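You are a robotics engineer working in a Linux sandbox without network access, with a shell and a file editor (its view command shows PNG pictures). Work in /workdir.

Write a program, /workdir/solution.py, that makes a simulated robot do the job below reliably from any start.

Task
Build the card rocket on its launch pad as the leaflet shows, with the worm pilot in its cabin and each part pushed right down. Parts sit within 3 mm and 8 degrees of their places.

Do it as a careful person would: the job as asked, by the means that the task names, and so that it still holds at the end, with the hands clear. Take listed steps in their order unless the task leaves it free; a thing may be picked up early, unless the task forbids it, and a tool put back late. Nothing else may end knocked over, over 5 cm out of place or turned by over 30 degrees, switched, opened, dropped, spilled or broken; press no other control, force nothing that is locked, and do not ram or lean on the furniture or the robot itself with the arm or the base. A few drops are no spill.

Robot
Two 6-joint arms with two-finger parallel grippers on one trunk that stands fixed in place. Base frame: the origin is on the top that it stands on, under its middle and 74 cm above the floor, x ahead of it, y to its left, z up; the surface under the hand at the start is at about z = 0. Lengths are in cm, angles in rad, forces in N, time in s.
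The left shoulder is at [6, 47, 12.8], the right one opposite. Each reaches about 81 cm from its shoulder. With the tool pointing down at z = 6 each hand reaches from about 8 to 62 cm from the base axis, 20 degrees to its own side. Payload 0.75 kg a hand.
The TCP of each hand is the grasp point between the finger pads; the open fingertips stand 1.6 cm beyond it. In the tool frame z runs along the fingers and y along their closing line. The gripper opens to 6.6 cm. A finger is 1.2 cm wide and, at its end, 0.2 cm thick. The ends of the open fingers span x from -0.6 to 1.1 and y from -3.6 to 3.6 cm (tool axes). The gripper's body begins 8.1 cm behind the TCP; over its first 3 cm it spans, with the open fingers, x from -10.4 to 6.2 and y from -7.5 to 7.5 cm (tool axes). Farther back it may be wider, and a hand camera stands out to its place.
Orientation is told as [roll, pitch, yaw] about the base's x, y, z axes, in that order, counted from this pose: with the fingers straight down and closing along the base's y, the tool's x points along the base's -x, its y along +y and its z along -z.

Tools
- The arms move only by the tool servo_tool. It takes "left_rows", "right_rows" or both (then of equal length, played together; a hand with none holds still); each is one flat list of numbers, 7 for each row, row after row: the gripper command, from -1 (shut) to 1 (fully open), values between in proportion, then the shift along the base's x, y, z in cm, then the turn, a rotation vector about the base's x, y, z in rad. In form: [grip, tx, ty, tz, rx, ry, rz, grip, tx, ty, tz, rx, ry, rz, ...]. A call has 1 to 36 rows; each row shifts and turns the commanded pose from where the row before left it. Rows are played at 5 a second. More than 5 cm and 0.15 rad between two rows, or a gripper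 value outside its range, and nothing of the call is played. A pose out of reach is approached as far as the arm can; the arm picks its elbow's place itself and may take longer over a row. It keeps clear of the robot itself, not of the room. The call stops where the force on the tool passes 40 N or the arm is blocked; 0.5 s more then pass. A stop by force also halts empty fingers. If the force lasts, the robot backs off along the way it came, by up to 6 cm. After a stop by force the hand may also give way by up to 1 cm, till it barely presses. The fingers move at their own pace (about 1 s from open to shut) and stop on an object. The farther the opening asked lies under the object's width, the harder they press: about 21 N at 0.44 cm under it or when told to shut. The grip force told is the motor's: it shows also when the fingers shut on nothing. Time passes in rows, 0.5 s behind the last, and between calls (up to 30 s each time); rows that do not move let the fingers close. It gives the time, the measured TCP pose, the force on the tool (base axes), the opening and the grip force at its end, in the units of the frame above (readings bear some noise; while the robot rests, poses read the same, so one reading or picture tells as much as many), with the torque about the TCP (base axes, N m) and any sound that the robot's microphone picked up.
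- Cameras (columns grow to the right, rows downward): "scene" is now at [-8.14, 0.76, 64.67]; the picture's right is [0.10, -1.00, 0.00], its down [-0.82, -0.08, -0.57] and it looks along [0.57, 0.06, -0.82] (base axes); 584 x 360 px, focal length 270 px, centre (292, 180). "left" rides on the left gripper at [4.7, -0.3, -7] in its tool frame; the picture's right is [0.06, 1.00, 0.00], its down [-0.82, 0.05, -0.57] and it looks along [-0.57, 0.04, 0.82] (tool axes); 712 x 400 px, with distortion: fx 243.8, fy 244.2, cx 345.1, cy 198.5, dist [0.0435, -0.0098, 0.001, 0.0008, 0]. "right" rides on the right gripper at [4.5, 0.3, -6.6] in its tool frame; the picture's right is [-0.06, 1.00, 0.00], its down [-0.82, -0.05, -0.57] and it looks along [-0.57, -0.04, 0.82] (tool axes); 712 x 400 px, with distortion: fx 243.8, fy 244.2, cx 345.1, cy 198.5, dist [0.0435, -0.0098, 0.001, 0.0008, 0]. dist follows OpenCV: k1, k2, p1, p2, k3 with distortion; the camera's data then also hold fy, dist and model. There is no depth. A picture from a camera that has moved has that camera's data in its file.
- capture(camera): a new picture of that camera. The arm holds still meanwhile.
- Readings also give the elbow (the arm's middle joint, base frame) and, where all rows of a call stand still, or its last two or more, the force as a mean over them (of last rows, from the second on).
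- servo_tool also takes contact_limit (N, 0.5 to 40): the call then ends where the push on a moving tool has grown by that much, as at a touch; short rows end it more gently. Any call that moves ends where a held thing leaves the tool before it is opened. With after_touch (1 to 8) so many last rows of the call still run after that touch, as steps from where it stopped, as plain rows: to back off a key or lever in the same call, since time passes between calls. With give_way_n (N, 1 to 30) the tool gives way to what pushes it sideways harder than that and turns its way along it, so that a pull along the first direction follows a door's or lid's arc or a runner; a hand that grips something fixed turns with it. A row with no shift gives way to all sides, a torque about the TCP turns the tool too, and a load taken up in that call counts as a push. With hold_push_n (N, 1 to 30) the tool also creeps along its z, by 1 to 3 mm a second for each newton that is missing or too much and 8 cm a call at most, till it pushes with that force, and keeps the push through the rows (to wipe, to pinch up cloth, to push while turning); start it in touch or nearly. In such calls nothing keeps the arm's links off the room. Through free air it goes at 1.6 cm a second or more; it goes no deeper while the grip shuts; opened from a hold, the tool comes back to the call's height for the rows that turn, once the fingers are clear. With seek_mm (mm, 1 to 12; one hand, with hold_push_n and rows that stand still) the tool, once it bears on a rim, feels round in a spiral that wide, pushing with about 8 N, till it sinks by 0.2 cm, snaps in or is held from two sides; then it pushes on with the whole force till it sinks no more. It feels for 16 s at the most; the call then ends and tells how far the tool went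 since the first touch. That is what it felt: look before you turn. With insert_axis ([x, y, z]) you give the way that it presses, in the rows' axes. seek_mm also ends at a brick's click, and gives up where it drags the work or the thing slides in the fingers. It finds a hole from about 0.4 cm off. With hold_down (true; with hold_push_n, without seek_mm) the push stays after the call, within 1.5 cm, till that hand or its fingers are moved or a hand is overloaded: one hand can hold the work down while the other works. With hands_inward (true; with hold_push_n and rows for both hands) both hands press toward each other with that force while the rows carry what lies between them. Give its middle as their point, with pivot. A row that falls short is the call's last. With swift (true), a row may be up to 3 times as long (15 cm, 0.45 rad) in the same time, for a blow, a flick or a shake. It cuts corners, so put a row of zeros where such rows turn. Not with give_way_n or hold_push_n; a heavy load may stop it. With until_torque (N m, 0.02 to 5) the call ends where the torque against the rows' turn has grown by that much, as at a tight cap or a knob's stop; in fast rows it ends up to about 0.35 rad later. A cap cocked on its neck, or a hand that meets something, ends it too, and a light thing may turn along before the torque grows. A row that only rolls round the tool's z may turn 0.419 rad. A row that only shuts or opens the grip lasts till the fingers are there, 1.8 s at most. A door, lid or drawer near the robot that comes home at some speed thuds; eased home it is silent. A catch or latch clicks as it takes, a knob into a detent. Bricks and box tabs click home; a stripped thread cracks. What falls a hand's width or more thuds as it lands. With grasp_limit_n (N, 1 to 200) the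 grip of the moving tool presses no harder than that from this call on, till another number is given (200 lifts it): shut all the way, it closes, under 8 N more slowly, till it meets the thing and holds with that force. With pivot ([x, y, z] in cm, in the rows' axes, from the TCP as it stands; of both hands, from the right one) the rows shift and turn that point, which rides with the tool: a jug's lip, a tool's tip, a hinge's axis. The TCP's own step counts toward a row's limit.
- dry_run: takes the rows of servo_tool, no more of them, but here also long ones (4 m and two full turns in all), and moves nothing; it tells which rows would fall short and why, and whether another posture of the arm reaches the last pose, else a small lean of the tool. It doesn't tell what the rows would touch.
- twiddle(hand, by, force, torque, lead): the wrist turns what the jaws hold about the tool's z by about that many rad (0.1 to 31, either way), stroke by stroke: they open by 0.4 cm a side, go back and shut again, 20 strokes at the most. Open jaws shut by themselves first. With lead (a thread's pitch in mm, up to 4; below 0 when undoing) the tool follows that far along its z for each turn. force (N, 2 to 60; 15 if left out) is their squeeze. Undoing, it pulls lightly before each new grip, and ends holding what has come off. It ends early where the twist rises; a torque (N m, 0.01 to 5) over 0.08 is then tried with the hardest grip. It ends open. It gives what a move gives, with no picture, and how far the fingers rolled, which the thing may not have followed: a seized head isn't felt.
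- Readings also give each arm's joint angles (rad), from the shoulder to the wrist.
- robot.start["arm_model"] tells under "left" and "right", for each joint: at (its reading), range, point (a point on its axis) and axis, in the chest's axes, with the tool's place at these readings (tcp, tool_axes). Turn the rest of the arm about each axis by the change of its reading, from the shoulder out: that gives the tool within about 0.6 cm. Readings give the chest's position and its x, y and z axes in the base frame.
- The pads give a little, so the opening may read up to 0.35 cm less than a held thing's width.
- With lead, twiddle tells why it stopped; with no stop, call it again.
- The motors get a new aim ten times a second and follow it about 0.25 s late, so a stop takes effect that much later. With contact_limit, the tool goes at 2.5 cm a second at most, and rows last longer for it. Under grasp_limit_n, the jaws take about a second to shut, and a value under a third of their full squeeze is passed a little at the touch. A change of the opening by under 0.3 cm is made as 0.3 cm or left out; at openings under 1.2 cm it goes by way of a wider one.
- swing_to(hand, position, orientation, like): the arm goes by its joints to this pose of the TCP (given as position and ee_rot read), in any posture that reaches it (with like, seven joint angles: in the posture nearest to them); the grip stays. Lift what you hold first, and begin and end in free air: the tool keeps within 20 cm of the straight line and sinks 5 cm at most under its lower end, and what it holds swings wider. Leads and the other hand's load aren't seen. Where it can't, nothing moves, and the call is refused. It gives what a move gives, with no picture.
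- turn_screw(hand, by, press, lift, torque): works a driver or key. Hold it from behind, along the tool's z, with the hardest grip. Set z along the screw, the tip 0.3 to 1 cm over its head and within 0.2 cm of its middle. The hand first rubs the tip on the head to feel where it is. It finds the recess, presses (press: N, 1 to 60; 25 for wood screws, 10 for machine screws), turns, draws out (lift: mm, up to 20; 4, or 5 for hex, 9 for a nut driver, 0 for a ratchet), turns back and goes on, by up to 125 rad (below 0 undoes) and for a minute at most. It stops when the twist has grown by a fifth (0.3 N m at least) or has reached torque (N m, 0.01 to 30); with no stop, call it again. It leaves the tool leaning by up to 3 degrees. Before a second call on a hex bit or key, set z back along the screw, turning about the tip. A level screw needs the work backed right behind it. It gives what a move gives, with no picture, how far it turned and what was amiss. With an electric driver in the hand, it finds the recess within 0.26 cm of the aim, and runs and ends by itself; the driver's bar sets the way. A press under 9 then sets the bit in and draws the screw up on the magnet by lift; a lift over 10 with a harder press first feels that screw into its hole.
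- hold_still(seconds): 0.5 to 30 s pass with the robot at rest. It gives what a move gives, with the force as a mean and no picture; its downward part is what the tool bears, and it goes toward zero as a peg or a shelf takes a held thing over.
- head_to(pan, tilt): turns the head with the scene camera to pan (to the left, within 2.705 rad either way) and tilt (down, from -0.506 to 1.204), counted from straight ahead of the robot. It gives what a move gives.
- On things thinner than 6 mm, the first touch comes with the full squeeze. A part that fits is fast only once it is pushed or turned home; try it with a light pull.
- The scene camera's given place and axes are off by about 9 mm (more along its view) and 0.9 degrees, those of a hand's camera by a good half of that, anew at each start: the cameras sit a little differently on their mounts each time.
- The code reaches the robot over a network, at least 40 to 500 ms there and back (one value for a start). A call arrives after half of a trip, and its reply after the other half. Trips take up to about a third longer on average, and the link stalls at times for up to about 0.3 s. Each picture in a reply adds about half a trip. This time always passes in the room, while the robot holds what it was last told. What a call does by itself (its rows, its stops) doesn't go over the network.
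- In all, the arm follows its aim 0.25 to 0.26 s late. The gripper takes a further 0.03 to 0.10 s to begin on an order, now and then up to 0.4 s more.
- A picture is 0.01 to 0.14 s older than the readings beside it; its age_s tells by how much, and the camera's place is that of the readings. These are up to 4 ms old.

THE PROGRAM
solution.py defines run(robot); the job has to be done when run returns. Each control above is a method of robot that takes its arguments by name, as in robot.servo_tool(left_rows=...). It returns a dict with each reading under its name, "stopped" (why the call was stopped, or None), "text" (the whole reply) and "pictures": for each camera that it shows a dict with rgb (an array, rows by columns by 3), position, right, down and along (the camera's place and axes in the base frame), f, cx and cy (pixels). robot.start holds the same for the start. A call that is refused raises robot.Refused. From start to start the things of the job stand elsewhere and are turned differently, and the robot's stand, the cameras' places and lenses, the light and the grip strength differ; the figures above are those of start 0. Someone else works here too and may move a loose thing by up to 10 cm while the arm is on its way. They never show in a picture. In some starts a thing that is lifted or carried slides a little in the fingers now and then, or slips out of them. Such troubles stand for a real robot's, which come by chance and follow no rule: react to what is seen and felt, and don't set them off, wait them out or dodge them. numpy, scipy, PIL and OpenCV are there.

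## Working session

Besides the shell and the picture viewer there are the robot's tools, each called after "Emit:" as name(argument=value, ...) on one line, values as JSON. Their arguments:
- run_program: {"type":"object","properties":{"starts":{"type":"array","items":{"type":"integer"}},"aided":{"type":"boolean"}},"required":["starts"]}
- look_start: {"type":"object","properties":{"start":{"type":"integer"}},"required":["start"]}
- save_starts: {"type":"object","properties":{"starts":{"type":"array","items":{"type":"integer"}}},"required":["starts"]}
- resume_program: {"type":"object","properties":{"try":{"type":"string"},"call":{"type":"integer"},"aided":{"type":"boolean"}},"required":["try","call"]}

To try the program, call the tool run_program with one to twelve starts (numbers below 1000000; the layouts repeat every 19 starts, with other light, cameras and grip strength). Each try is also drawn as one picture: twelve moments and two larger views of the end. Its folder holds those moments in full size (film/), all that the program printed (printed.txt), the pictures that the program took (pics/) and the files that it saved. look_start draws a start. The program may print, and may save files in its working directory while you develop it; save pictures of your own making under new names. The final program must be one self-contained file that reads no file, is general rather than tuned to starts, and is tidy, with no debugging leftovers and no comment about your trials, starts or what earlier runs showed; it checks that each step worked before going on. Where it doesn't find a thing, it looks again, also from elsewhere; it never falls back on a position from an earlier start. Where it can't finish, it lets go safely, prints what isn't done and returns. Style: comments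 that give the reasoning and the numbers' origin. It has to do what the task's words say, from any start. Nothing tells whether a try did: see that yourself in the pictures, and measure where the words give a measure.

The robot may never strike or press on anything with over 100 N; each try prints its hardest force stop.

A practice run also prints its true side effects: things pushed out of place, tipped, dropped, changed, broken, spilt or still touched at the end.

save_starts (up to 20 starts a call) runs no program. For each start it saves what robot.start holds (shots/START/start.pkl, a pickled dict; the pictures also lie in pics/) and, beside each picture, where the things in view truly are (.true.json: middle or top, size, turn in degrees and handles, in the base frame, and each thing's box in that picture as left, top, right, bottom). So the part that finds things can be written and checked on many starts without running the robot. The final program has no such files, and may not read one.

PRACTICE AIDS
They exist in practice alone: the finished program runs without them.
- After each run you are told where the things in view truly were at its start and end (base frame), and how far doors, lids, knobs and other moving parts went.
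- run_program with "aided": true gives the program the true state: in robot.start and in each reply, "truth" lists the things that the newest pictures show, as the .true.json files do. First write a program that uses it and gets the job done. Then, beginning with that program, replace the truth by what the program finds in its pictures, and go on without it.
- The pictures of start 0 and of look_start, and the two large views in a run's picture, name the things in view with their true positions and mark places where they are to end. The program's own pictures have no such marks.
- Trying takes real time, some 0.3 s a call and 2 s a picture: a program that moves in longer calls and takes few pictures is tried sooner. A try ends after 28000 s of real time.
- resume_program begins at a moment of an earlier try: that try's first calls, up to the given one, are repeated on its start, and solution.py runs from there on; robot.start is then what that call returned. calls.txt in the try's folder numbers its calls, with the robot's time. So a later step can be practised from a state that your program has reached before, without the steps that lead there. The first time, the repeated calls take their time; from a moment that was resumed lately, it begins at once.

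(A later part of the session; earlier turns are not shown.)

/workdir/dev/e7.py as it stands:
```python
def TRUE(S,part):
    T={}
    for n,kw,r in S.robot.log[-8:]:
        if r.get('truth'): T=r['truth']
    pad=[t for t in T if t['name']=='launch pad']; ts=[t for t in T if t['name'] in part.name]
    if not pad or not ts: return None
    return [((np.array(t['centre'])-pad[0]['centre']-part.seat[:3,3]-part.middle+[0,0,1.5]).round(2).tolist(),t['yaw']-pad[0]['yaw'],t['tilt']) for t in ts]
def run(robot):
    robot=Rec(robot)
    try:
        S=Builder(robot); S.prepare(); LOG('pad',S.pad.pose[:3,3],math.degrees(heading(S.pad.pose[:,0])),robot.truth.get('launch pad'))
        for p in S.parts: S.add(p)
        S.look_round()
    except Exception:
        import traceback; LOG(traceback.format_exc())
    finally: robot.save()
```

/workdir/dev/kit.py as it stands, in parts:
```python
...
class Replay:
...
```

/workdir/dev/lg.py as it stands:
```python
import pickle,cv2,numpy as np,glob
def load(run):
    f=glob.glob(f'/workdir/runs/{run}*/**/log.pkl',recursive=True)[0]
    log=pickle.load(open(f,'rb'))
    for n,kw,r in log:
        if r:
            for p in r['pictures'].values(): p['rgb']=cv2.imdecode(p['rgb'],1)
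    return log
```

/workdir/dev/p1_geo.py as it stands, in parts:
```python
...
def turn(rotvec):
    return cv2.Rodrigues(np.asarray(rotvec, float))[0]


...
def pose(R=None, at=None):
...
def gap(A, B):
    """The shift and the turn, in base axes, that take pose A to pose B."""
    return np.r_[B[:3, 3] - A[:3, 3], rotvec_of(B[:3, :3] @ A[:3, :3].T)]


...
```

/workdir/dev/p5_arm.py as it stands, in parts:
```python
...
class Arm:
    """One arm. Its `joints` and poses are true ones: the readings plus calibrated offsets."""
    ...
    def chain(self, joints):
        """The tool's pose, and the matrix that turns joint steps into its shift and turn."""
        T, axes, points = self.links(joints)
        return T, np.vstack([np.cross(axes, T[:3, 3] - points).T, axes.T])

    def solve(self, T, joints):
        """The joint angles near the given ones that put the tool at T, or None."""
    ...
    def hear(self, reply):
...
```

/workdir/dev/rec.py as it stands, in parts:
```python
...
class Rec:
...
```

View /workdir/v/a.png

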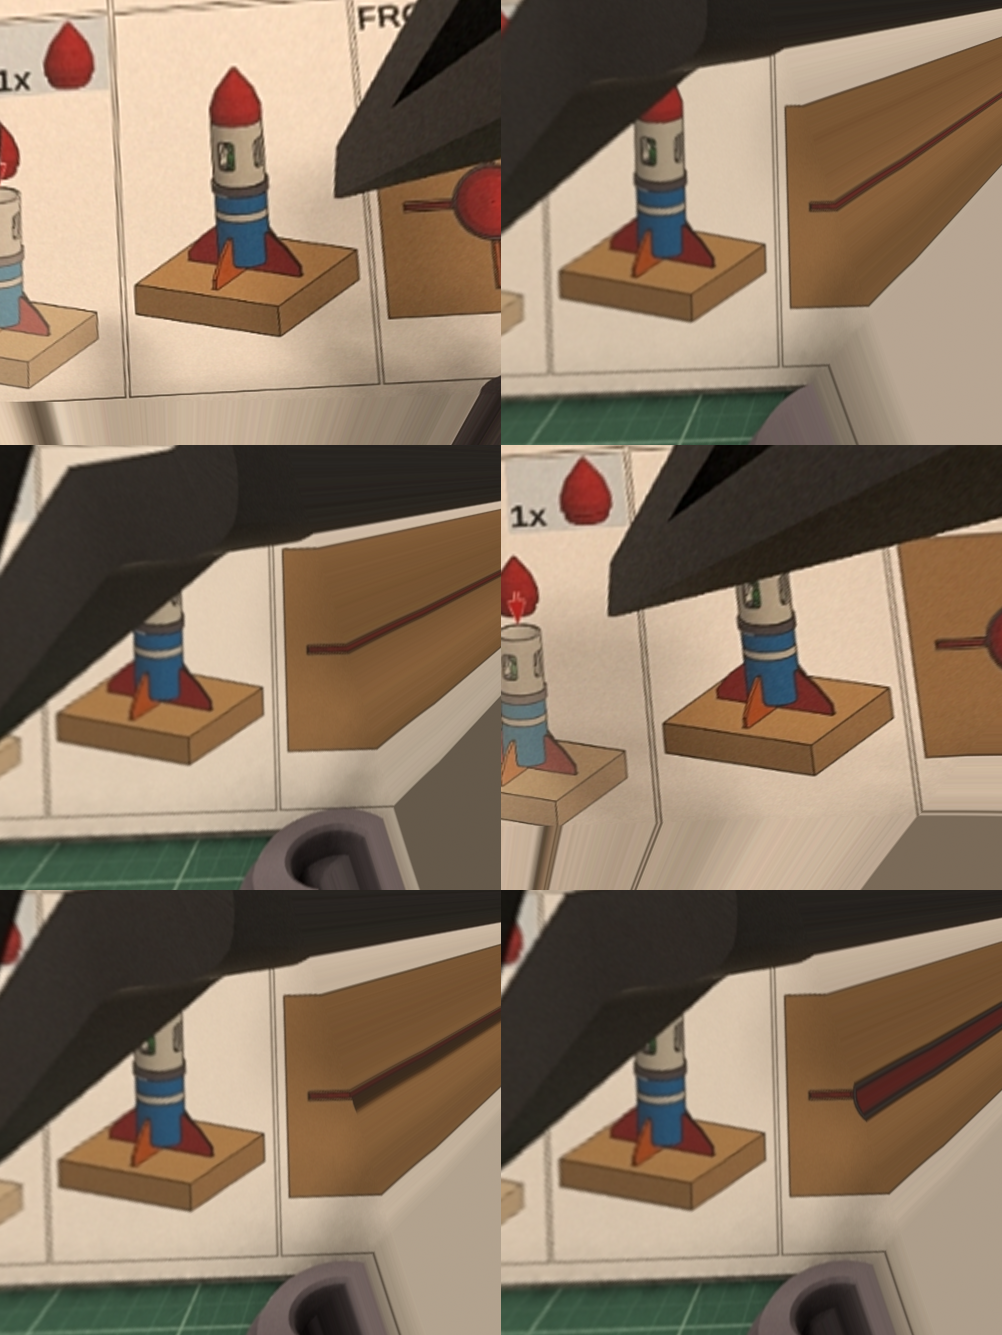

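```bash
cd /workdir/dev; cat > t43.py <<'E'
from kit import *
import kit,os
exec(open('/workdir/dev/e7.py').read(),kit.__dict__)
run_,lo,hi=sys.argv[1],int(sys.argv[2]),int(sys.argv[3])
log=load(run_); os.chdir('/tmp'); kit.Rec.save=lambda s:None
R=Replay(log); f0=Arm.follow; np.set_printoptions(precision=1,suppress=True,linewidth=220)
def follow(s,path):
    if R.i>hi: raise EOFError
    q0=s.joints; lag0=s.lag.copy(); T0=s.tool; f0(s,path)
    if R.i>=lo:
        F=lambda v:' '.join('%5.1f'%x for x in v)
        print(R.i+1,s.side[0],len(path),'want',F((path[-1]-q0)*1e3),'| err',F((s.joints-path[-1])*1e3),'| lag0',F(lag0*1e3),'| lag',F(s.lag*1e3),'| mm',F(gap(s.chain(path[-1])[0],s.tool)[:3]*10))
    kit.last=s
Arm.follow=follow
kit.run(R)
print(kit.last.trail*1e3)
E
python3 t43.py 015_start0 66 90
```

```text
68 l 1 want  14.2   7.3  -3.9 -15.2  -5.6  15.8 | err   3.5  11.0 -15.5   2.4   7.2  -6.2 | lag0  11.5  13.6 -19.0  -0.7  18.0   6.3 | lag  -1.0   4.6  11.4  -7.3  -8.9  10.4 | mm  -1.0  -2.9  -1.1
69 l 1 want  -4.7  -8.2  10.5   0.9  -1.8  -5.2 | err   5.0   9.0 -12.9   2.5   2.9   5.8 | lag0  -1.0   4.6  11.4  -7.3  -8.9  10.4 | lag  -7.4 -24.7  17.0   1.5  -4.7 -10.0 | mm  -1.6  -3.6  -0.7
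70 l 1 want  -6.6  -9.4  13.8   1.3  -3.7  -7.3 | err   1.7   8.4  -4.7   0.4   3.4   1.7 | lag0  -7.4 -24.7  17.0   1.5  -4.7 -10.0 | lag  -4.1 -24.1   8.7   4.6  -5.1  -5.9 | mm  -0.7  -0.7  -3.2
71 l 1 want  -2.0  -1.4  -8.4  -0.0   9.9  -1.0 | err   1.5   1.7   1.3   1.5   1.2  -0.6 | lag0  -4.1 -24.1   8.7   4.6  -5.1  -5.9 | lag  -4.0 -17.4  -5.3   3.0   0.5  -3.6 | mm  -1.3  -0.1  -1.4
72 l 1 want   1.7 -11.2  15.8  -8.9 -19.1  12.9 | err  -1.3   2.2  -0.9  -1.4   1.7  -1.3 | lag0  -4.0 -17.4  -5.3   3.0   0.5  -3.6 | lag   3.7 -17.9   5.0  -3.5  -3.4   5.5 | mm   0.7   0.6  -1.0
73 l 1 want   2.0   0.5  -4.3  -0.5   3.6   2.5 | err   0.8  -0.8   3.1  -1.6  -0.0   4.3 | lag0   3.7 -17.9   5.0  -3.5  -3.4   5.5 | lag   1.6   1.6  -7.1  -2.5   1.8  -0.1 | mm  -0.5   0.6  -0.6
76 l 1 want   1.8   1.3  13.4  -6.2 -19.8   2.4 | err  -1.5  -2.1  -4.0  -0.5   4.0  -2.4 | lag0   1.6   1.6  -7.1  -2.5   1.8  -0.1 | lag   3.9  17.8   8.1  -4.4  -5.7   6.5 | mm   0.9   0.2   2.3
77 l 1 want   1.8   0.0   7.9  -0.1  -8.0   1.1 | err   1.2  -0.0   5.3  -1.8  -0.6   1.6 | lag0   3.9  17.8   8.1  -4.4  -5.7   6.5 | lag   1.2  15.7  -1.2  -2.6  -1.1   2.6 | mm  -0.9   0.9  -1.7
78 l 1 want  -0.5   4.5 -13.7  -0.2   9.2   0.4 | err   0.7  -4.2   9.2   1.0  -3.5  -0.2 | lag0   1.2  15.7  -1.2  -2.6  -1.1   2.6 | lag  -1.2  19.8 -13.3  -4.1   5.3   3.4 | mm  -1.2   1.0  -0.6
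79 l 1 want  -1.1   5.7 -11.9   0.0   6.4  -0.6 | err   1.1  -1.1  -9.7  -0.5   5.3   0.4 | lag0  -1.2  19.8 -13.3  -4.1   5.3   3.4 | lag  -3.5  16.8   5.6  -3.6  -3.5  -1.7 | mm   0.3  -1.5   3.6
80 l 1 want  -1.0  -4.0  19.3   0.7 -15.1  -2.5 | err   0.7   5.2 -16.6   1.1   6.9   0.9 | lag0  -3.5  16.8   5.6  -3.6  -3.5  -1.7 | lag  -3.1 -20.8  20.7   0.9  -8.7  -5.1 | mm   0.8  -2.5   2.4
81 l 1 want  -1.3  -9.3  24.3   0.7 -14.8  -2.8 | err   1.6   4.1   2.5  -1.0  -1.2   2.0 | lag0  -3.1 -20.8  20.7   0.9  -8.7  -5.1 | lag  -4.0 -19.8   1.6   4.9  -0.5  -6.2 | mm  -0.9   0.1  -3.0
84 l 1 want  -7.7   5.7 -21.6  20.1  22.1 -11.4 | err   0.7  -7.2  17.7   0.5  -9.9   1.4 | lag0  -4.0 -19.8   1.6   4.9  -0.5  -6.2 | lag  -3.2  22.8 -21.8   4.4  11.6  -5.6 | mm  -1.5   1.7  -1.5
85 l 1 want  -0.9   7.8 -18.8  -0.3  11.0   0.4 | err   0.7  -5.5  -1.6   0.3  -0.7  -0.5 | lag0  -3.2  22.8 -21.8   4.4  11.6  -5.6 | lag  -3.1  21.2  -2.5   1.5   2.4  -0.7 | mm   0.0  -0.8   3.6
86 l 1 want  -0.8  -1.8  15.2   0.7 -13.2  -2.4 | err  -2.4   2.2 -13.0   3.9   7.0  -3.1 | lag0  -3.1  21.2  -2.5   1.5   2.4  -0.7 | lag  -0.1 -17.8  17.1  -0.0  -8.7  -1.1 | mm   1.4  -1.3   3.0
87 l 1 want   0.7  -6.0  20.5   0.5 -14.4  -1.0 | err  -0.7   6.4   2.6  -0.7  -0.4   0.8 | lag0  -0.1 -17.8  17.1  -0.0  -8.7  -1.1 | lag   2.3 -22.1   1.4   3.1  -1.4  -5.0 | mm  -0.0   1.0  -4.4
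88 l 1 want   1.0   1.7 -17.8  -0.8  15.9   3.0 | err  -0.6  -3.1  14.4   1.1  -7.5  -2.5 | lag0   2.3 -22.1   1.4   3.1  -1.4  -5.0 | lag   3.0  18.8 -18.4  -4.8   9.2   6.7 | mm  -0.9   1.8  -2.7
89 l 1 want   0.3   6.6 -20.7  -0.6  14.0   2.0 | err  -0.3  -5.8   0.8   0.3   1.7  -1.9 | lag0   3.0  18.8 -18.4  -4.8   9.2   6.7 | lag   2.7  21.4  -4.9  -5.2   0.1   6.1 | mm  -0.1   0.3   2.9
[ 2.439 15.641  4.083  4.929  1.742  4.194]
```

```bash
cd /workdir/dev; cat > t44.py <<'E'
from kit import *
log=load(sys.argv[1]); side=sys.argv[2]; lo,hi=int(sys.argv[3]),int(sys.argv[4])
class R0: pass
r=R0(); r.start=log[0][2]; a=Arm(r,side); C=a.chain(a.read)[0]; qc=a.read.copy()
F=lambda v:' '.join('%6.1f'%x for x in v)
for i,(n,kw,rep) in enumerate(log):
    if n!='servo_tool' or side+'_rows' not in kw: continue
    rows=np.reshape(kw[side+'_rows'],(-1,7)); q0=a.read.copy(); c0=qc.copy()
    for row in rows: C=pose(turn(row[4:])@C[:3,:3],C[:3,3]+row[1:4])
    a.hear(rep); qc=a.solve(C,a.read)
    if lo<=i<=hi: print('%3d %2d'%(i+1,len(rows)),'cmd',F((qc-c0)*1e3),'| moved',F((a.read-q0)*1e3),'| lag',F((qc-a.read)*1e3))
E
python3 t44.py 015_start0 left 4 90
```

```text
  5  8 cmd  450.6  352.3 -308.1  -18.9 -353.1    8.6 | moved  443.7  330.4 -285.5  -15.6 -362.8    0.1 | lag   14.7    9.3   -1.6  -22.1   -7.9   19.8
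  6  4 cmd   30.7  -71.3  -19.0   58.2   46.1   59.1 | moved   32.9  -34.7  -31.1   51.1   52.5   58.6 | lag   12.6  -27.2   10.5  -14.9  -14.3   20.2
  7  4 cmd  -37.1   48.6   48.8  -59.6  -61.9  -58.9 | moved  -31.4    9.8   45.0  -48.9  -57.1  -51.7 | lag    6.9   11.6   14.3  -25.7  -19.2   13.0
  8  4 cmd   37.1  -48.6  -48.8   59.6   61.9   58.9 | moved   32.2  -20.3  -32.3   48.4   50.1   53.3 | lag   11.8  -16.7   -2.1  -14.5   -7.4   18.6
  9  4 cmd  -37.1   48.6   48.8  -59.6  -61.9  -58.9 | moved  -30.8   23.7   34.7  -51.4  -55.9  -51.6 | lag    5.6    8.3   12.0  -22.6  -13.4   11.2
 11 10 cmd  319.0  606.8 -734.2 -386.3  512.8  794.5 | moved  321.4  600.3 -704.3 -398.7  487.0  791.8 | lag    3.2   14.8  -18.0  -10.2   12.4   13.9
 13 19 cmd  -61.2 -853.2 1457.9 -525.3 -1287.3  500.5 | moved  -62.4 -833.2 1432.8 -501.2 -1275.3  471.4 | lag    4.4   -5.1    7.2  -34.3    0.4   43.0
 15  8 cmd -135.3  260.7 -241.4  456.1  -31.5 -952.9 | moved -135.1  234.9 -221.9  497.3  -28.6 -989.1 | lag    4.2   20.7  -12.3  -75.5   -2.5   79.3
 17 17 cmd -374.5  675.8 -1302.9  869.8 1315.5 -1165.5 | moved -373.9  701.2 -1321.4  807.7 1331.8 -1075.2 | lag    3.6   -4.7    6.2  -13.5  -18.9  -11.0
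 19  7 cmd  281.2 -100.5  145.2 -412.2 -146.2  864.2 | moved  273.4  -72.9  144.8 -400.6 -156.5  837.4 | lag   11.5  -32.3    6.6  -25.1   -8.6   15.8
 21 14 cmd -469.0 -789.6 1026.9  656.1 -512.3 -705.8 | moved -460.2 -801.6 1010.2  635.4 -485.0 -684.3 | lag    2.6  -20.4   23.3   -4.4  -35.9   -5.7
 23  7 cmd    8.2 -168.7  -63.4 -669.5  483.7  720.4 | moved  -10.3 -173.0  -52.2 -644.1  462.0  682.8 | lag   21.1  -16.1   12.2  -29.9  -14.2   31.9
 44  3 cmd   -0.0    0.0    0.0    0.0    0.0   -0.0 | moved   -4.2   -9.8   -7.1   -3.0    4.1    2.0 | lag   25.3   -6.3   19.3  -26.9  -18.3   29.9
 45 18 cmd 1021.6  404.4   71.2 -534.0 -437.5 1424.8 | moved 1049.2  375.9   92.7 -561.0 -447.3 1449.9 | lag   -2.2   22.1   -2.2    0.1   -8.4    4.8
 47 12 cmd -381.6   24.5  -48.0  577.7 -168.8 -1445.8 | moved -388.7   30.0  -41.6  597.0 -163.2 -1459.3 | lag    4.9   16.7   -8.6  -19.3  -13.9   18.3
 49  3 cmd    0.0   -0.0    0.0   -0.0    0.0    0.0 | moved   -1.7    0.9   -1.9    3.4   -2.2   -5.4 | lag    6.6   15.7   -6.7  -22.7  -11.8   23.6
 50  3 cmd  -37.1  118.1 -135.4   73.1  135.9 -388.3 | moved  -33.8  114.4 -130.3   67.5  137.0 -375.8 | lag    3.3   19.5  -11.8  -17.1  -12.9   11.2
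 52  3 cmd   16.3   72.1   47.5  -10.4 -121.6    9.0 | moved    4.5   69.6   29.4    2.4 -103.7   -8.2 | lag   15.1   21.9    6.3  -29.9  -30.8   28.4
 53  4 cmd   13.7   42.4   24.0  -10.1  -71.6   10.0 | moved   16.4   49.5   22.9   -4.8  -77.2    0.8 | lag   12.4   14.8    7.4  -35.1  -25.2   37.6
 54  1 cmd   -6.2  -30.2   -1.3    2.1    8.2  -12.0 | moved    0.9   -0.3    1.6   -2.4    5.5    1.2 | lag    5.3  -15.0    4.5  -30.7  -22.5   24.3
 55  1 cmd   -4.2   -4.5  -12.5   -0.2   12.9   -3.7 | moved   -3.6   -3.5   -0.3   -3.2    6.0   -1.5 | lag    4.7  -16.0   -7.7  -27.8  -15.6   22.1
 56  1 cmd    5.2    3.5  -10.0   -7.5   10.0   10.3 | moved   -0.5   -0.7  -10.3   -8.8   10.1    6.5 | lag   10.4  -11.9   -7.5  -26.4  -15.7   25.9
 57  1 cmd    0.8   -9.4   18.8   11.8  -19.6    3.0 | moved    1.3   -6.4    7.8   11.2  -11.8    0.3 | lag   10.0  -14.9    3.6  -25.7  -23.5   28.6
 58  3 cmd   -0.0    0.0   -0.0    0.0    0.0   -0.0 | moved    0.4   -1.5    1.0    0.8   -0.5   -0.1 | lag    9.6  -13.4    2.5  -26.5  -23.0   28.6
 59  1 cmd   -0.3    5.3   -4.4   -1.3    5.1   -0.3 | moved   -0.0   -0.2   -0.0   -0.0    0.1    0.0 | lag    9.3   -7.9   -1.8  -27.8  -17.9   28.3
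 60  5 cmd    0.0  -52.8  -54.1  -12.1   95.4   10.2 | moved   -1.0  -47.1  -48.6  -10.1   93.6    7.2 | lag   10.3  -13.6   -7.3  -29.8  -16.1   31.3
 64 14 cmd -195.4  444.9 -700.0   38.8  295.7 -189.1 | moved -202.7  418.8 -686.2   28.8  282.8 -178.8 | lag   17.6   12.6  -21.2  -19.7   -3.2   21.0
 68  1 cmd   14.1    9.7   -4.3  -19.8   -8.5   15.6 | moved   17.6   18.3  -19.4  -12.9    1.6    9.5 | lag   14.0    3.9   -6.1  -26.6  -13.2   27.1
 69  1 cmd   -6.0  -28.4   10.6    9.8   -2.4  -13.4 | moved    0.2    0.8   -2.4    3.4    1.1    0.6 | lag    7.8  -25.3    6.9  -20.3  -16.7   13.2
 70  1 cmd   -6.6   -9.5   13.9    4.9   -3.9   -7.3 | moved   -5.0   -1.0    9.2    1.7   -0.3   -5.6 | lag    6.1  -33.8   11.6  -17.1  -20.3   11.5
 71  1 cmd   -2.0   -1.1  -16.9   -0.0   13.4   -1.3 | moved   -0.5    0.4   -7.1    1.4   11.1   -1.6 | lag    4.6  -35.3    1.9  -18.5  -18.0   11.8
 72  1 cmd    6.8  -10.9   23.5  -17.7  -20.7   21.4 | moved    0.5   -9.0   14.9  -10.3  -17.5   11.6 | lag   11.0  -37.2   10.5  -26.0  -21.2   21.6
 73  1 cmd    2.0   16.6  -11.7   -1.0    6.8    2.2 | moved    2.8   -0.3   -1.2   -2.1    3.6    6.8 | lag   10.1  -20.4   -0.0  -24.9  -18.0   17.1
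 76  1 cmd    2.6   14.3   23.2   -9.0  -23.7    7.1 | moved    0.3   -0.8    9.4   -6.8  -15.8    0.0 | lag   12.4   -5.3   13.8  -27.1  -25.9   24.2
 77  1 cmd    1.8   -0.1    8.0   -0.2   -8.0    1.4 | moved    3.0   -0.0   13.2   -1.9   -8.7    2.7 | lag   11.2   -5.3    8.6  -25.4  -25.2   22.9
 78  1 cmd   -2.2    4.6  -16.6   -0.6   12.1    0.6 | moved    0.2    0.4   -4.5    0.8    5.7    0.1 | lag    8.8   -1.1   -3.5  -26.8  -18.9   23.3
 79  1 cmd   -2.5    5.6  -11.8    0.3    6.1   -5.6 | moved   -0.1    4.5  -21.6   -0.5   11.6   -0.2 | lag    6.4    0.0    6.4  -26.0  -24.4   17.9
 80  1 cmd   -0.9  -34.5   18.1    6.0  -15.0   -4.4 | moved   -0.4    1.1    2.8    1.8   -8.2   -1.6 | lag    5.8  -35.6   21.7  -21.8  -31.2   15.1
 81  1 cmd   -1.3   -9.2   24.0    3.6  -14.7   -2.4 | moved    0.2   -5.1   26.7   -0.2  -16.0   -0.8 | lag    4.3  -39.6   19.0  -17.9  -29.8   13.5
 84  1 cmd   -7.9   35.8  -25.6   21.1   23.5  -12.3 | moved   -7.0   -1.5   -3.9   20.7   12.2  -10.0 | lag    3.4   -2.3   -2.7  -17.5  -18.5   11.2
 85  1 cmd   -0.9    8.0  -18.9   -2.9   11.0    3.1 | moved   -0.2    2.3  -20.4   -0.0   10.3   -0.1 | lag    2.7    3.3   -1.2  -20.3  -17.8   14.4
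 86  1 cmd   -0.8  -32.5   21.0    2.8  -16.7   -5.5 | moved   -3.2    0.4    2.2    4.6   -6.2   -5.5 | lag    5.1  -29.6   17.7  -22.1  -28.2   14.4
 87  1 cmd    2.4   -6.0   20.4    2.8  -14.4   -3.8 | moved    0.0    0.4   23.1   -0.2  -14.8   -0.2 | lag    7.5  -36.0   14.9  -19.0  -27.9   10.8
 88  1 cmd    1.2   32.3  -22.3   -7.6   18.8   11.0 | moved    0.4   -1.4   -3.4    0.2    8.4    0.4 | lag    8.2   -2.2   -3.9  -26.8  -17.4   21.3
 89  1 cmd    0.3    6.8  -20.9   -0.6   14.1    1.6 | moved    0.0    0.8  -19.9   -0.3   15.7    0.1 | lag    8.4    3.8   -5.0  -27.2  -19.0   22.9
 90  2 cmd    1.9   -0.9    1.9   -4.6   -3.9    2.0 | moved    0.7    0.1   -1.1   -9.7   -0.7   11.0 | lag    9.6    2.8   -1.9  -22.0  -22.2   13.8
 91  2 cmd   -0.1    3.6    5.3    1.3    0.1   -7.4 | moved    0.6    1.1   -1.1    0.2   -3.9   -4.7 | lag    8.9    5.3    4.5  -21.0  -18.2   11.1
```

```bash
cd /workdir; ls; ls dev; wc -l dev/p[0-9]_*.py dev/e7.py dev/rec.py
```

```text
dev
pics
runs
shots
solution.py
start0
v
e6.py
e7.py
kit.py
lg.py
mk.sh
old
p1_geo.py
p2_shape.py
p3_parts.py
p4_view.py
p5_arm.py
p6_room.py
p7_see.py
p8_job.py
rec.py
rp.py
shapes_dev.py
t10.py
t20.py
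t30.py
t31.py
t32.py
t33.py
t34.py
t35.py
t36.py
t37.py
t38.py
t39.py
t40.py
t41.py
t42.py
t43.py
t44.py
   94 dev/p1_geo.py
  106 dev/p2_shape.py
  166 dev/p3_parts.py
  253 dev/p4_view.py
  270 dev/p5_arm.py
  137 dev/p6_room.py
  304 dev/p7_see.py
  261 dev/p8_job.py
   16 dev/e7.py
   26 dev/rec.py
 1633 total
```

```bash
cd /workdir/dev; cat p1_geo.py p2_shape.py p3_parts.py
```

```text
import itertools
import math

import cv2
import numpy as np
from scipy.optimize import least_squares
from scipy.spatial.transform import Rotation

# ---------------------------------------------------------------- geometry

X, Y, Z = np.eye(3)


def first(entry):
    return entry[0]


def unit(v):
    v = np.asarray(v, float)
    return v / np.maximum(np.linalg.norm(v, axis=-1, keepdims=True), 1e-12)


def length(v):
    return float(np.linalg.norm(v))


def wrap(angle, period=2 * math.pi):
    return (angle + period / 2) % period - period / 2


def turn(rotvec):
    return cv2.Rodrigues(np.asarray(rotvec, float))[0]


def rotvec_of(R):
    return Rotation.from_matrix(R).as_rotvec()


def pose(R=None, at=None):
    T = np.eye(4)
    if R is not None:
        T[:3, :3] = R
    if at is not None:
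        T[:3, 3] = at
    return T


def inverse(T):
    return pose(T[:3, :3].T, -T[:3, :3].T @ T[:3, 3])


def apply(T, points):
    return np.asarray(points, float) @ T[:3, :3].T + T[:3, 3]


def nudge(x):
    """The pose of a shift x[:3] and a turn x[3:]."""
    return pose(turn(x[3:6]), x[:3])


def shifted(T, shift):
    return pose(at=shift) @ T


def turned(T, rotvec, about=None):
    """T turned about base axes through a point (its own origin if none is given)."""
    about = T[:3, 3] if about is None else about
    R = turn(rotvec)
    return pose(R, about - R @ about) @ T


def gap(A, B):
    """The shift and the turn, in base axes, that take pose A to pose B."""
    return np.r_[B[:3, 3] - A[:3, 3], rotvec_of(B[:3, :3] @ A[:3, :3].T)]


def swing(a, b):
    """The shortest turn that takes direction a to direction b."""
    axis = np.cross(a, b)
    return unit(axis) * math.atan2(length(axis), a @ b)


def heading(v):
    return math.atan2(v[1], v[0])


def level(angle):
    return np.array([math.cos(angle), math.sin(angle), 0.0])


def tilt_of(T):
    return math.acos(np.clip(T[2, 2], -1, 1))


# ---------------------------------------------------------------- shapes

# Paints. NONE is whatever lies behind a body, ANY what shows through an opening in it.
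NONE, ANY, WOOD, SLOT, MAT, RED, ORANGE, BLUE, WHITE, GREY, GREEN, FINGER = PAINTS = range(12)


class Shape:
    """A painted mesh of convex faces (corners anticlockwise from outside).

    Marks are lines on its surface that the mesh does not hold (slits, windows, eyes):
    (points, paint on the left, paint on the right), as seen from outside.
    """

    def __init__(self, faces, marks=()):
        triangles, owner, normals, shared = [], [], [], {}
        for i, (corners, _) in enumerate(faces):
            c = np.array(corners, float)
            c = c[np.linalg.norm(c - np.roll(c, 1, 0), axis=1) > 1e-6]
            normals.append(unit(np.cross(c, np.roll(c, -1, 0)).sum(0)))
            triangles += [c[[0, k, k + 1]] for k in range(1, len(c) - 1)]
            owner += [i] * (len(c) - 2)
            for a, b in zip(c.round(4), np.roll(c, -1, 0).round(4)):
                shared.setdefault(tuple(sorted([tuple(a), tuple(b)])), []).append(i)
        self.triangles = np.array(triangles)
        self.normals = np.array(normals)
        paints = np.array([paint for _, paint in faces])
        self.triangle_paints = paints[owner]
        pairs = {ends: f for ends, f in shared.items() if len(f) == 2}
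        self.edges = np.array(list(pairs))
        self.sides = a, b = np.array(list(pairs.values())).T
        # Faces that meet at over 60 degrees show a clear line; a chamfer's two are too faint.
        bent = (self.normals[a] * self.normals[b]).sum(1) < math.cos(math.radians(60))
        self.sharp = bent | (paints[a] != paints[b])
        self.marks = np.array([line[k:k + 2] for line, *_ in marks
                               for k in range(len(line) - 1)]).reshape(-1, 2, 3)
        self.mark_paints = np.array([paints for line, *paints in marks
                                     for _ in line[1:]], int).reshape(-1, 2)
        self.points = np.unique(self.triangles.reshape(-1, 3).round(4), axis=0)

    def lines(self, eye):
        """The edges that can show from a point, and the paints beside them (-1: not known)."""
        to_eye = eye - self.edges[:, 0]
        a, b = ((self.normals[side] * to_eye).sum(1) > 0 for side in self.sides)
        edges = self.edges[(a != b) | (self.sharp & a)]
        return (np.concatenate([edges, self.marks]),
                np.concatenate([np.full((len(edges), 2), -1), self.mark_paints]))


def lathe(profile, paint, count=40):
    """Faces of a body turned about z. The profile runs anticlockwise in (radius, height)."""
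    ring = [level(a) for a in np.linspace(0, 2 * math.pi, count + 1)]
    paints = paint if isinstance(paint, list) else [paint] * len(profile)
    return [([r0 * p + z0 * Z, r0 * q + z0 * Z, r1 * q + z1 * Z, r1 * p + z1 * Z], colour)
            for (r0, z0), (r1, z1), colour in zip(profile, profile[1:], paints)
            for p, q in zip(ring, ring[1:])]


def plate(pieces, thickness, paint):
    """Faces of a plate in the x-z plane, made of convex pieces that run anticlockwise."""
    sides = [(a, b) for piece in pieces for a, b in zip(piece, piece[1:] + piece[:1])]
    h = thickness / 2
    faces = [[(x, -h, z) for x, z in piece] for piece in pieces]
    faces += [[(x, h, z) for x, z in piece[::-1]] for piece in pieces]
    faces += [[(a[0], -h, a[1]), (a[0], h, a[1]), (b[0], h, b[1]), (b[0], -h, b[1])]
              for a, b in sides if (b, a) not in sides]
    return [(face, paint) for face in faces]


def block(low, high, paint):
    (x0, y0, z0), (x1, y1, z1) = low, high
    faces = plate([[(x0, z0), (x1, z0), (x1, z1), (x0, z1)]], y1 - y0, paint)
    return carried(faces, pose(at=[0, (y0 + y1) / 2, 0]))


def carried(faces, T):
    return [(apply(T, corners), paint) for corners, paint in faces]


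def arc(radius, height, first, last, count):
    """Part of a ball's profile between two latitudes."""
    return [(radius * math.cos(a), height + radius * math.sin(a))
            for a in np.linspace(first, last, count)]


def quartered(line, left, right):
    """A mark and its three copies at right angles round z."""
    return [(np.array(line, float) @ turn(k * math.pi / 2 * Z).T, left, right) for k in range(4)]


def on_tube(outline, radius):
    """Points (across, height) carried along x onto a tube's wall."""
    return [(math.sqrt(radius ** 2 - y ** 2), y, z) for y, z in outline]


def loft(sections, paint):
    """Faces round a row of rectangles (z, x0, x1, y0, y1) with rising z, shut at the top."""
    rings = [[(x0, y0, z), (x1, y0, z), (x1, y1, z), (x0, y1, z)]
             for z, x0, x1, y0, y1 in sections]
    return [(rings[-1], paint)] + [([low[k - 1], low[k], high[k], high[k - 1]], paint)
                                   for low, high in zip(rings, rings[1:]) for k in range(4)]


def mirrored(faces):
    return [([(x, -y, z) for x, y, z in corners[::-1]], paint) for corners, paint in faces]


# ---------------------------------------------------------------- the kit
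# All sizes were measured on close pictures of the parts. Each thing's origin is the middle of
# its underside, with z up as it stands in the rocket.

MAT_TOP, PAD_HEIGHT = 0.9, 3.0
MAT_HALF = np.array([26.5, 23.0])       # the board's x points from the card racks to the leaflet
RACKS = [pose(at=[-21.0, y, 0]) for y in (8.0, -8.0)]
LEAFLET = pose(turn(math.radians(27) * Y), [6.3, 0, MAT_TOP])   # an A3 sheet, leaning back


class Thing:
    """The pad or a part, with its pose as last seen (None while that is not known)."""

    def __init__(self, name, paint, faces, period, marks=(), features=()):
        self.name, self.paint = name, paint
        self.period = period            # it looks the same after this turn (0: after any)
        self.plain, self.shape = Shape(faces), Shape(faces + list(features), marks)
        self.marked = bool(marks or features)
        low, high = self.plain.points.min(0), self.plain.points.max(0)
        self.middle, self.half = (low + high) / 2, (high - low) / 2
        self.round = paint != WOOD and abs(self.half[0] - self.half[1]) < 0.1
        self.pose = None

    def solid(self, T=None):
        return (self.pose if T is None else T) @ pose(at=self.middle), self.half, self.round

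    @property
    def centre(self):
        return apply(self.pose, self.middle)

    def attitudes(self, base_yaw):
        """The ways in which it can rest."""
        def round_z(tilt, count, span=2 * math.pi):
            return [turn((base_yaw + span * k / count) * Z) @ turn(tilt * X) for k in range(count)]
        if self.paint == WOOD:
            return round_z(0, 9, self.period)
        if not self.round:
            return round_z(0, 12, math.pi) + round_z(math.pi / 2, 24)
        # Upright, leaning over the mat's edge, lying (the cone with its tip down), upside down.
        lying = math.radians(108 if self.paint == RED else 90)
        return (round_z(0, 1) + round_z(0.3, 6) + round_z(lying, 18)
                + round_z(math.pi, int(self.paint in (BLUE, GREY))))


class Part(Thing):
    """A part of the rocket. Heights are above its underside unless they say otherwise.

    seat: its underside above the pad's top when it is right down
    yaw: its turn on the pad
    touch: how far above its seat it first meets the rocket
    pinch, width: where the fingertips take it, and how thick it is there
    """

    def __init__(self, *args, seat, yaw, touch, pinch, width, **details):
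        super().__init__(*args, **details)
        self.seat = pose(turn(yaw * Z), [0, 0, PAD_HEIGHT + seat])
        self.touch, self.pinch, self.width = touch, pinch, width
        self.views = []                 # the close pictures that its pose came from


def make_pad():
    h, s, w, c = 7.5, 5.87, 0.175, 0.335        # half its side; slot: end, wall, chamfer
    top, low = PAD_HEIGHT, PAD_HEIGHT - 0.16
    quarter = [([(c, c, top), (s, c, top), (h, h, top), (c, s, top)], WOOD),
               ([(s, c, top), (s, -c, top), (h, -h, top), (h, h, top)], WOOD),
               ([(h, -h, 0), (h, h, 0), (h, h, top), (h, -h, top)], WOOD),
               ([(0, 0, 0), (h, h, 0), (h, -h, 0)], WOOD),
               ([(w, w, low), (s, w, low), (s, c, top), (c, c, top)], WOOD),
               ([(c, -c, top), (s, -c, top), (s, -w, low), (w, -w, low)], WOOD),
               ([(s, -c, top), (s, c, top), (s, w, low), (s, -w, low)], SLOT),
               ([(0, 0, low), (w, -w, low), (s, -w, low), (s, w, low), (w, w, low)], SLOT)]
    faces = [face for k in range(4) for face in carried(quarter, pose(turn(k * math.pi / 2 * Z)))]
    return Thing("launch pad", WOOD, faces, math.pi / 2)


def card_faces(paint, notch_up):
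    rim = [(5.6, 0), (5.8, 0.2), (5.8, 1.8), (4.4, 3.5), (2.8, 4.8)]
    n = 0.17                                    # half the notch's width
    if notch_up:
        half, low, high = [(n, 0)] + rim + [(0.37, 4.8), (n, 4.5), (n, 2.4)], 0, 2.4
    else:
        half, low, high = [(0.37, 0)] + rim + [(n, 4.8), (n, 2.4), (n, 0.3)], 2.4, 4.8
    web = [(-n, low), (n, low), (n, high), (-n, high)]
    return plate([half, [(-x, z) for x, z in half[::-1]], web], 0.3, paint)


def make_parts():
    """The parts in the leaflet's order."""
    R, r, plug = 2.4, 2.09, 2.06                # the tubes outside and inside; the spigots
    tube = lathe([(R, 0), (R, 4.6), (R, 5.4), (R, 7.2), (r, 7.2), (r, 0), (R, 0)],
                 [BLUE, WHITE, BLUE, BLUE, BLUE, BLUE])
    slit = on_tube([(-0.37, 0), (-0.17, 0.3), (-0.17, 3), (0.17, 3), (0.17, 0.3), (0.37, 0)], R)
    deck = lathe([(0, 0), (plug - 0.2, 0), (plug, 0.3), (plug, 1.4), (2.6, 1.4), (2.6, 2.4),
                  (plug, 2.4), (plug, 3.2), (plug - 0.2, 3.5), (1.15, 3.5), (1.08, 2.0), (0, 2.0)],
                 [GREY] * 9 + [SLOT] * 2)
    worm = lathe([(0, 0), (0.87, 0), (1.03, 0.17), (1.03, 1.3), (0.84, 1.5), (0.98, 2.0),
                  (1.01, 2.25), (0.96, 2.55), (0.7, 2.95)] + arc(1.1, 3.9, -0.7, math.pi / 2, 9),
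                 GREEN, 24)
    eye = lathe(arc(0.38, 0, -math.pi / 2, math.pi / 2, 7), WHITE, 12)
    eyes = [face for y in (-0.42, 0.42) for face in carried(eye, pose(at=[0.85, y, 4.2]))]
    cabin = lathe([(R, 0), (R, 6.4), (r, 6.4), (r, 0), (R, 0)], WHITE)
    side = [(0, 4.7), (0.55, 4.7), (0.85, 4.4), (0.85, 2.0), (0.55, 1.7), (0, 1.7)]
    window = on_tube(side + [(-y, z) for y, z in side[-2::-1]], R)
    cone = lathe([(0, 0), (plug - 0.2, 0), (plug, 0.3), (plug, 1.2), (R, 1.2), (R, 2.4),
                  (2.08, 3.4), (1.62, 4.5), (0.92, 5.5), (0.33, 6.35), (0, 6.6)], RED)
    quarter = math.pi / 2
    return [
        Part("red fin card", RED, card_faces(RED, True), math.pi,
             seat=-1.8, yaw=0, touch=1.8, pinch=3.5, width=0.3),
        Part("orange fin card", ORANGE, card_faces(ORANGE, False), math.pi,
             seat=-1.8, yaw=quarter, touch=4.8, pinch=3.9, width=0.3),
        Part("slit tube", BLUE, tube, quarter, marks=quartered(slit, BLUE, ANY),
             seat=0.0, yaw=0, touch=3.0, pinch=5.2, width=4.8),
        Part("cabin deck", GREY, deck, 0,
             seat=5.8, yaw=0, touch=1.4, pinch=2.0, width=5.2),
        Part("worm pilot", GREEN, worm, 2 * math.pi, features=eyes,
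             seat=7.8, yaw=quarter, touch=1.5, pinch=2.5, width=2.0),
        Part("cabin tube", WHITE, cabin, quarter, marks=quartered(window, WHITE, ANY),
             seat=8.2, yaw=0, touch=1.1, pinch=5.4, width=4.8),
        Part("nose cone", RED, cone, 0,
             seat=13.4, yaw=0, touch=1.2, pinch=2.1, width=4.8)]


MAT_SHAPE = Shape(block(np.r_[-MAT_HALF, 0], np.r_[MAT_HALF, MAT_TOP], MAT))
FITTINGS = Shape(
    [face for T in RACKS
     for face in carried(block([-0.85, -5.5, MAT_TOP], [0.85, 5.5, 2.3], WOOD), T)]
    + carried(block([1, -21, 0], [1.3, 21, 29.7], WHITE), LEAFLET))

# One finger in tool axes, as it stands when shut: its tapering end, and all of it with its root.
FINGER_END = [(-3.0, -1.88, 1.63, 0.45, 2.25), (1.58, -0.24, 0.75, 0.0, 0.14)]
WHOLE_FINGER = [(-8.0, -2.8, 2.6, 0.2, 3.6), (-4.5, -2.4, 2.4, 0.2, 3.2)] + FINGER_END
FINGER_ENDS, FINGERS = ([Shape(faces), Shape(mirrored(faces))]
                        for faces in (loft(FINGER_END, FINGER), loft(WHOLE_FINGER, FINGER)))
# The rest of the hand as boxes: the rail, the housing beside it, the camera and the wrist.
HAND_BOXES = [([-3, -7.5, -12], [3, 7.5, -8.1]), ([-10.4, -2.4, -14], [-3, 2.4, -8.1]),
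              ([3, -1.6, -10], [6.2, 1.6, -6.2]), ([-3.2, -3.2, -23], [3.2, 3.2, -12])]
HAND = Shape([face for box in HAND_BOXES for face in block(*box, FINGER)])

# How much it tells against an outline if a body's own colour goes on outside it.
OWN_COLOUR = np.zeros(len(PAINTS))
OWN_COLOUR[[WOOD, SLOT, MAT, RED, ORANGE, BLUE, GREEN]] = 0.85
OWN_COLOUR[[WHITE, GREY, FINGER]] = 0.3


def paint_likeness(rgb):
    """How well each pixel suits each paint (0 to 1), by colour ratios, which shade leaves alone."""
    def over(value, none, full):
        return np.clip((value - none) / (full - none), 0, 1)
    r, g, b = np.log(np.moveaxis(rgb, -1, 0) + 6)
    warm, yellow = r - g, g - b
    tint = np.hypot(warm, yellow)
    like = np.ones((len(PAINTS),) + r.shape, np.float32)
    like[WOOD] = over(warm, 0.02, 0.1) * over(warm, 0.5, 0.4) * over(yellow, 0.08, 0.18)
    like[SLOT] = over(g, 4.9, 4.3)
    like[MAT] = over(-warm, 0.1, 0.25) * over(yellow, 0.55, 0.4) * over(yellow, -0.1, 0.0)
    like[RED] = over(warm, 0.4, 0.65) * over(yellow, 0.45, 0.25)
    like[ORANGE] = over(warm, 0.25, 0.42) * over(yellow, 0.35, 0.6)
    like[BLUE] = over(b - r, 0.25, 0.55) * over(yellow, 0.05, -0.1)
    like[WHITE] = over(tint, 0.3, 0.18) * over(g, 3.9, 4.3)
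    like[GREY] = over(tint, 0.35, 0.2) * over(warm - yellow, -0.25, 0.1)    # a purplish grey
    like[GREEN] = over(-warm, 0.25, 0.45) * over(yellow, 0.3, 0.5)
    like[FINGER] = over(g, 4.7, 4.3) * over(tint, 0.35, 0.2)
    return like
```

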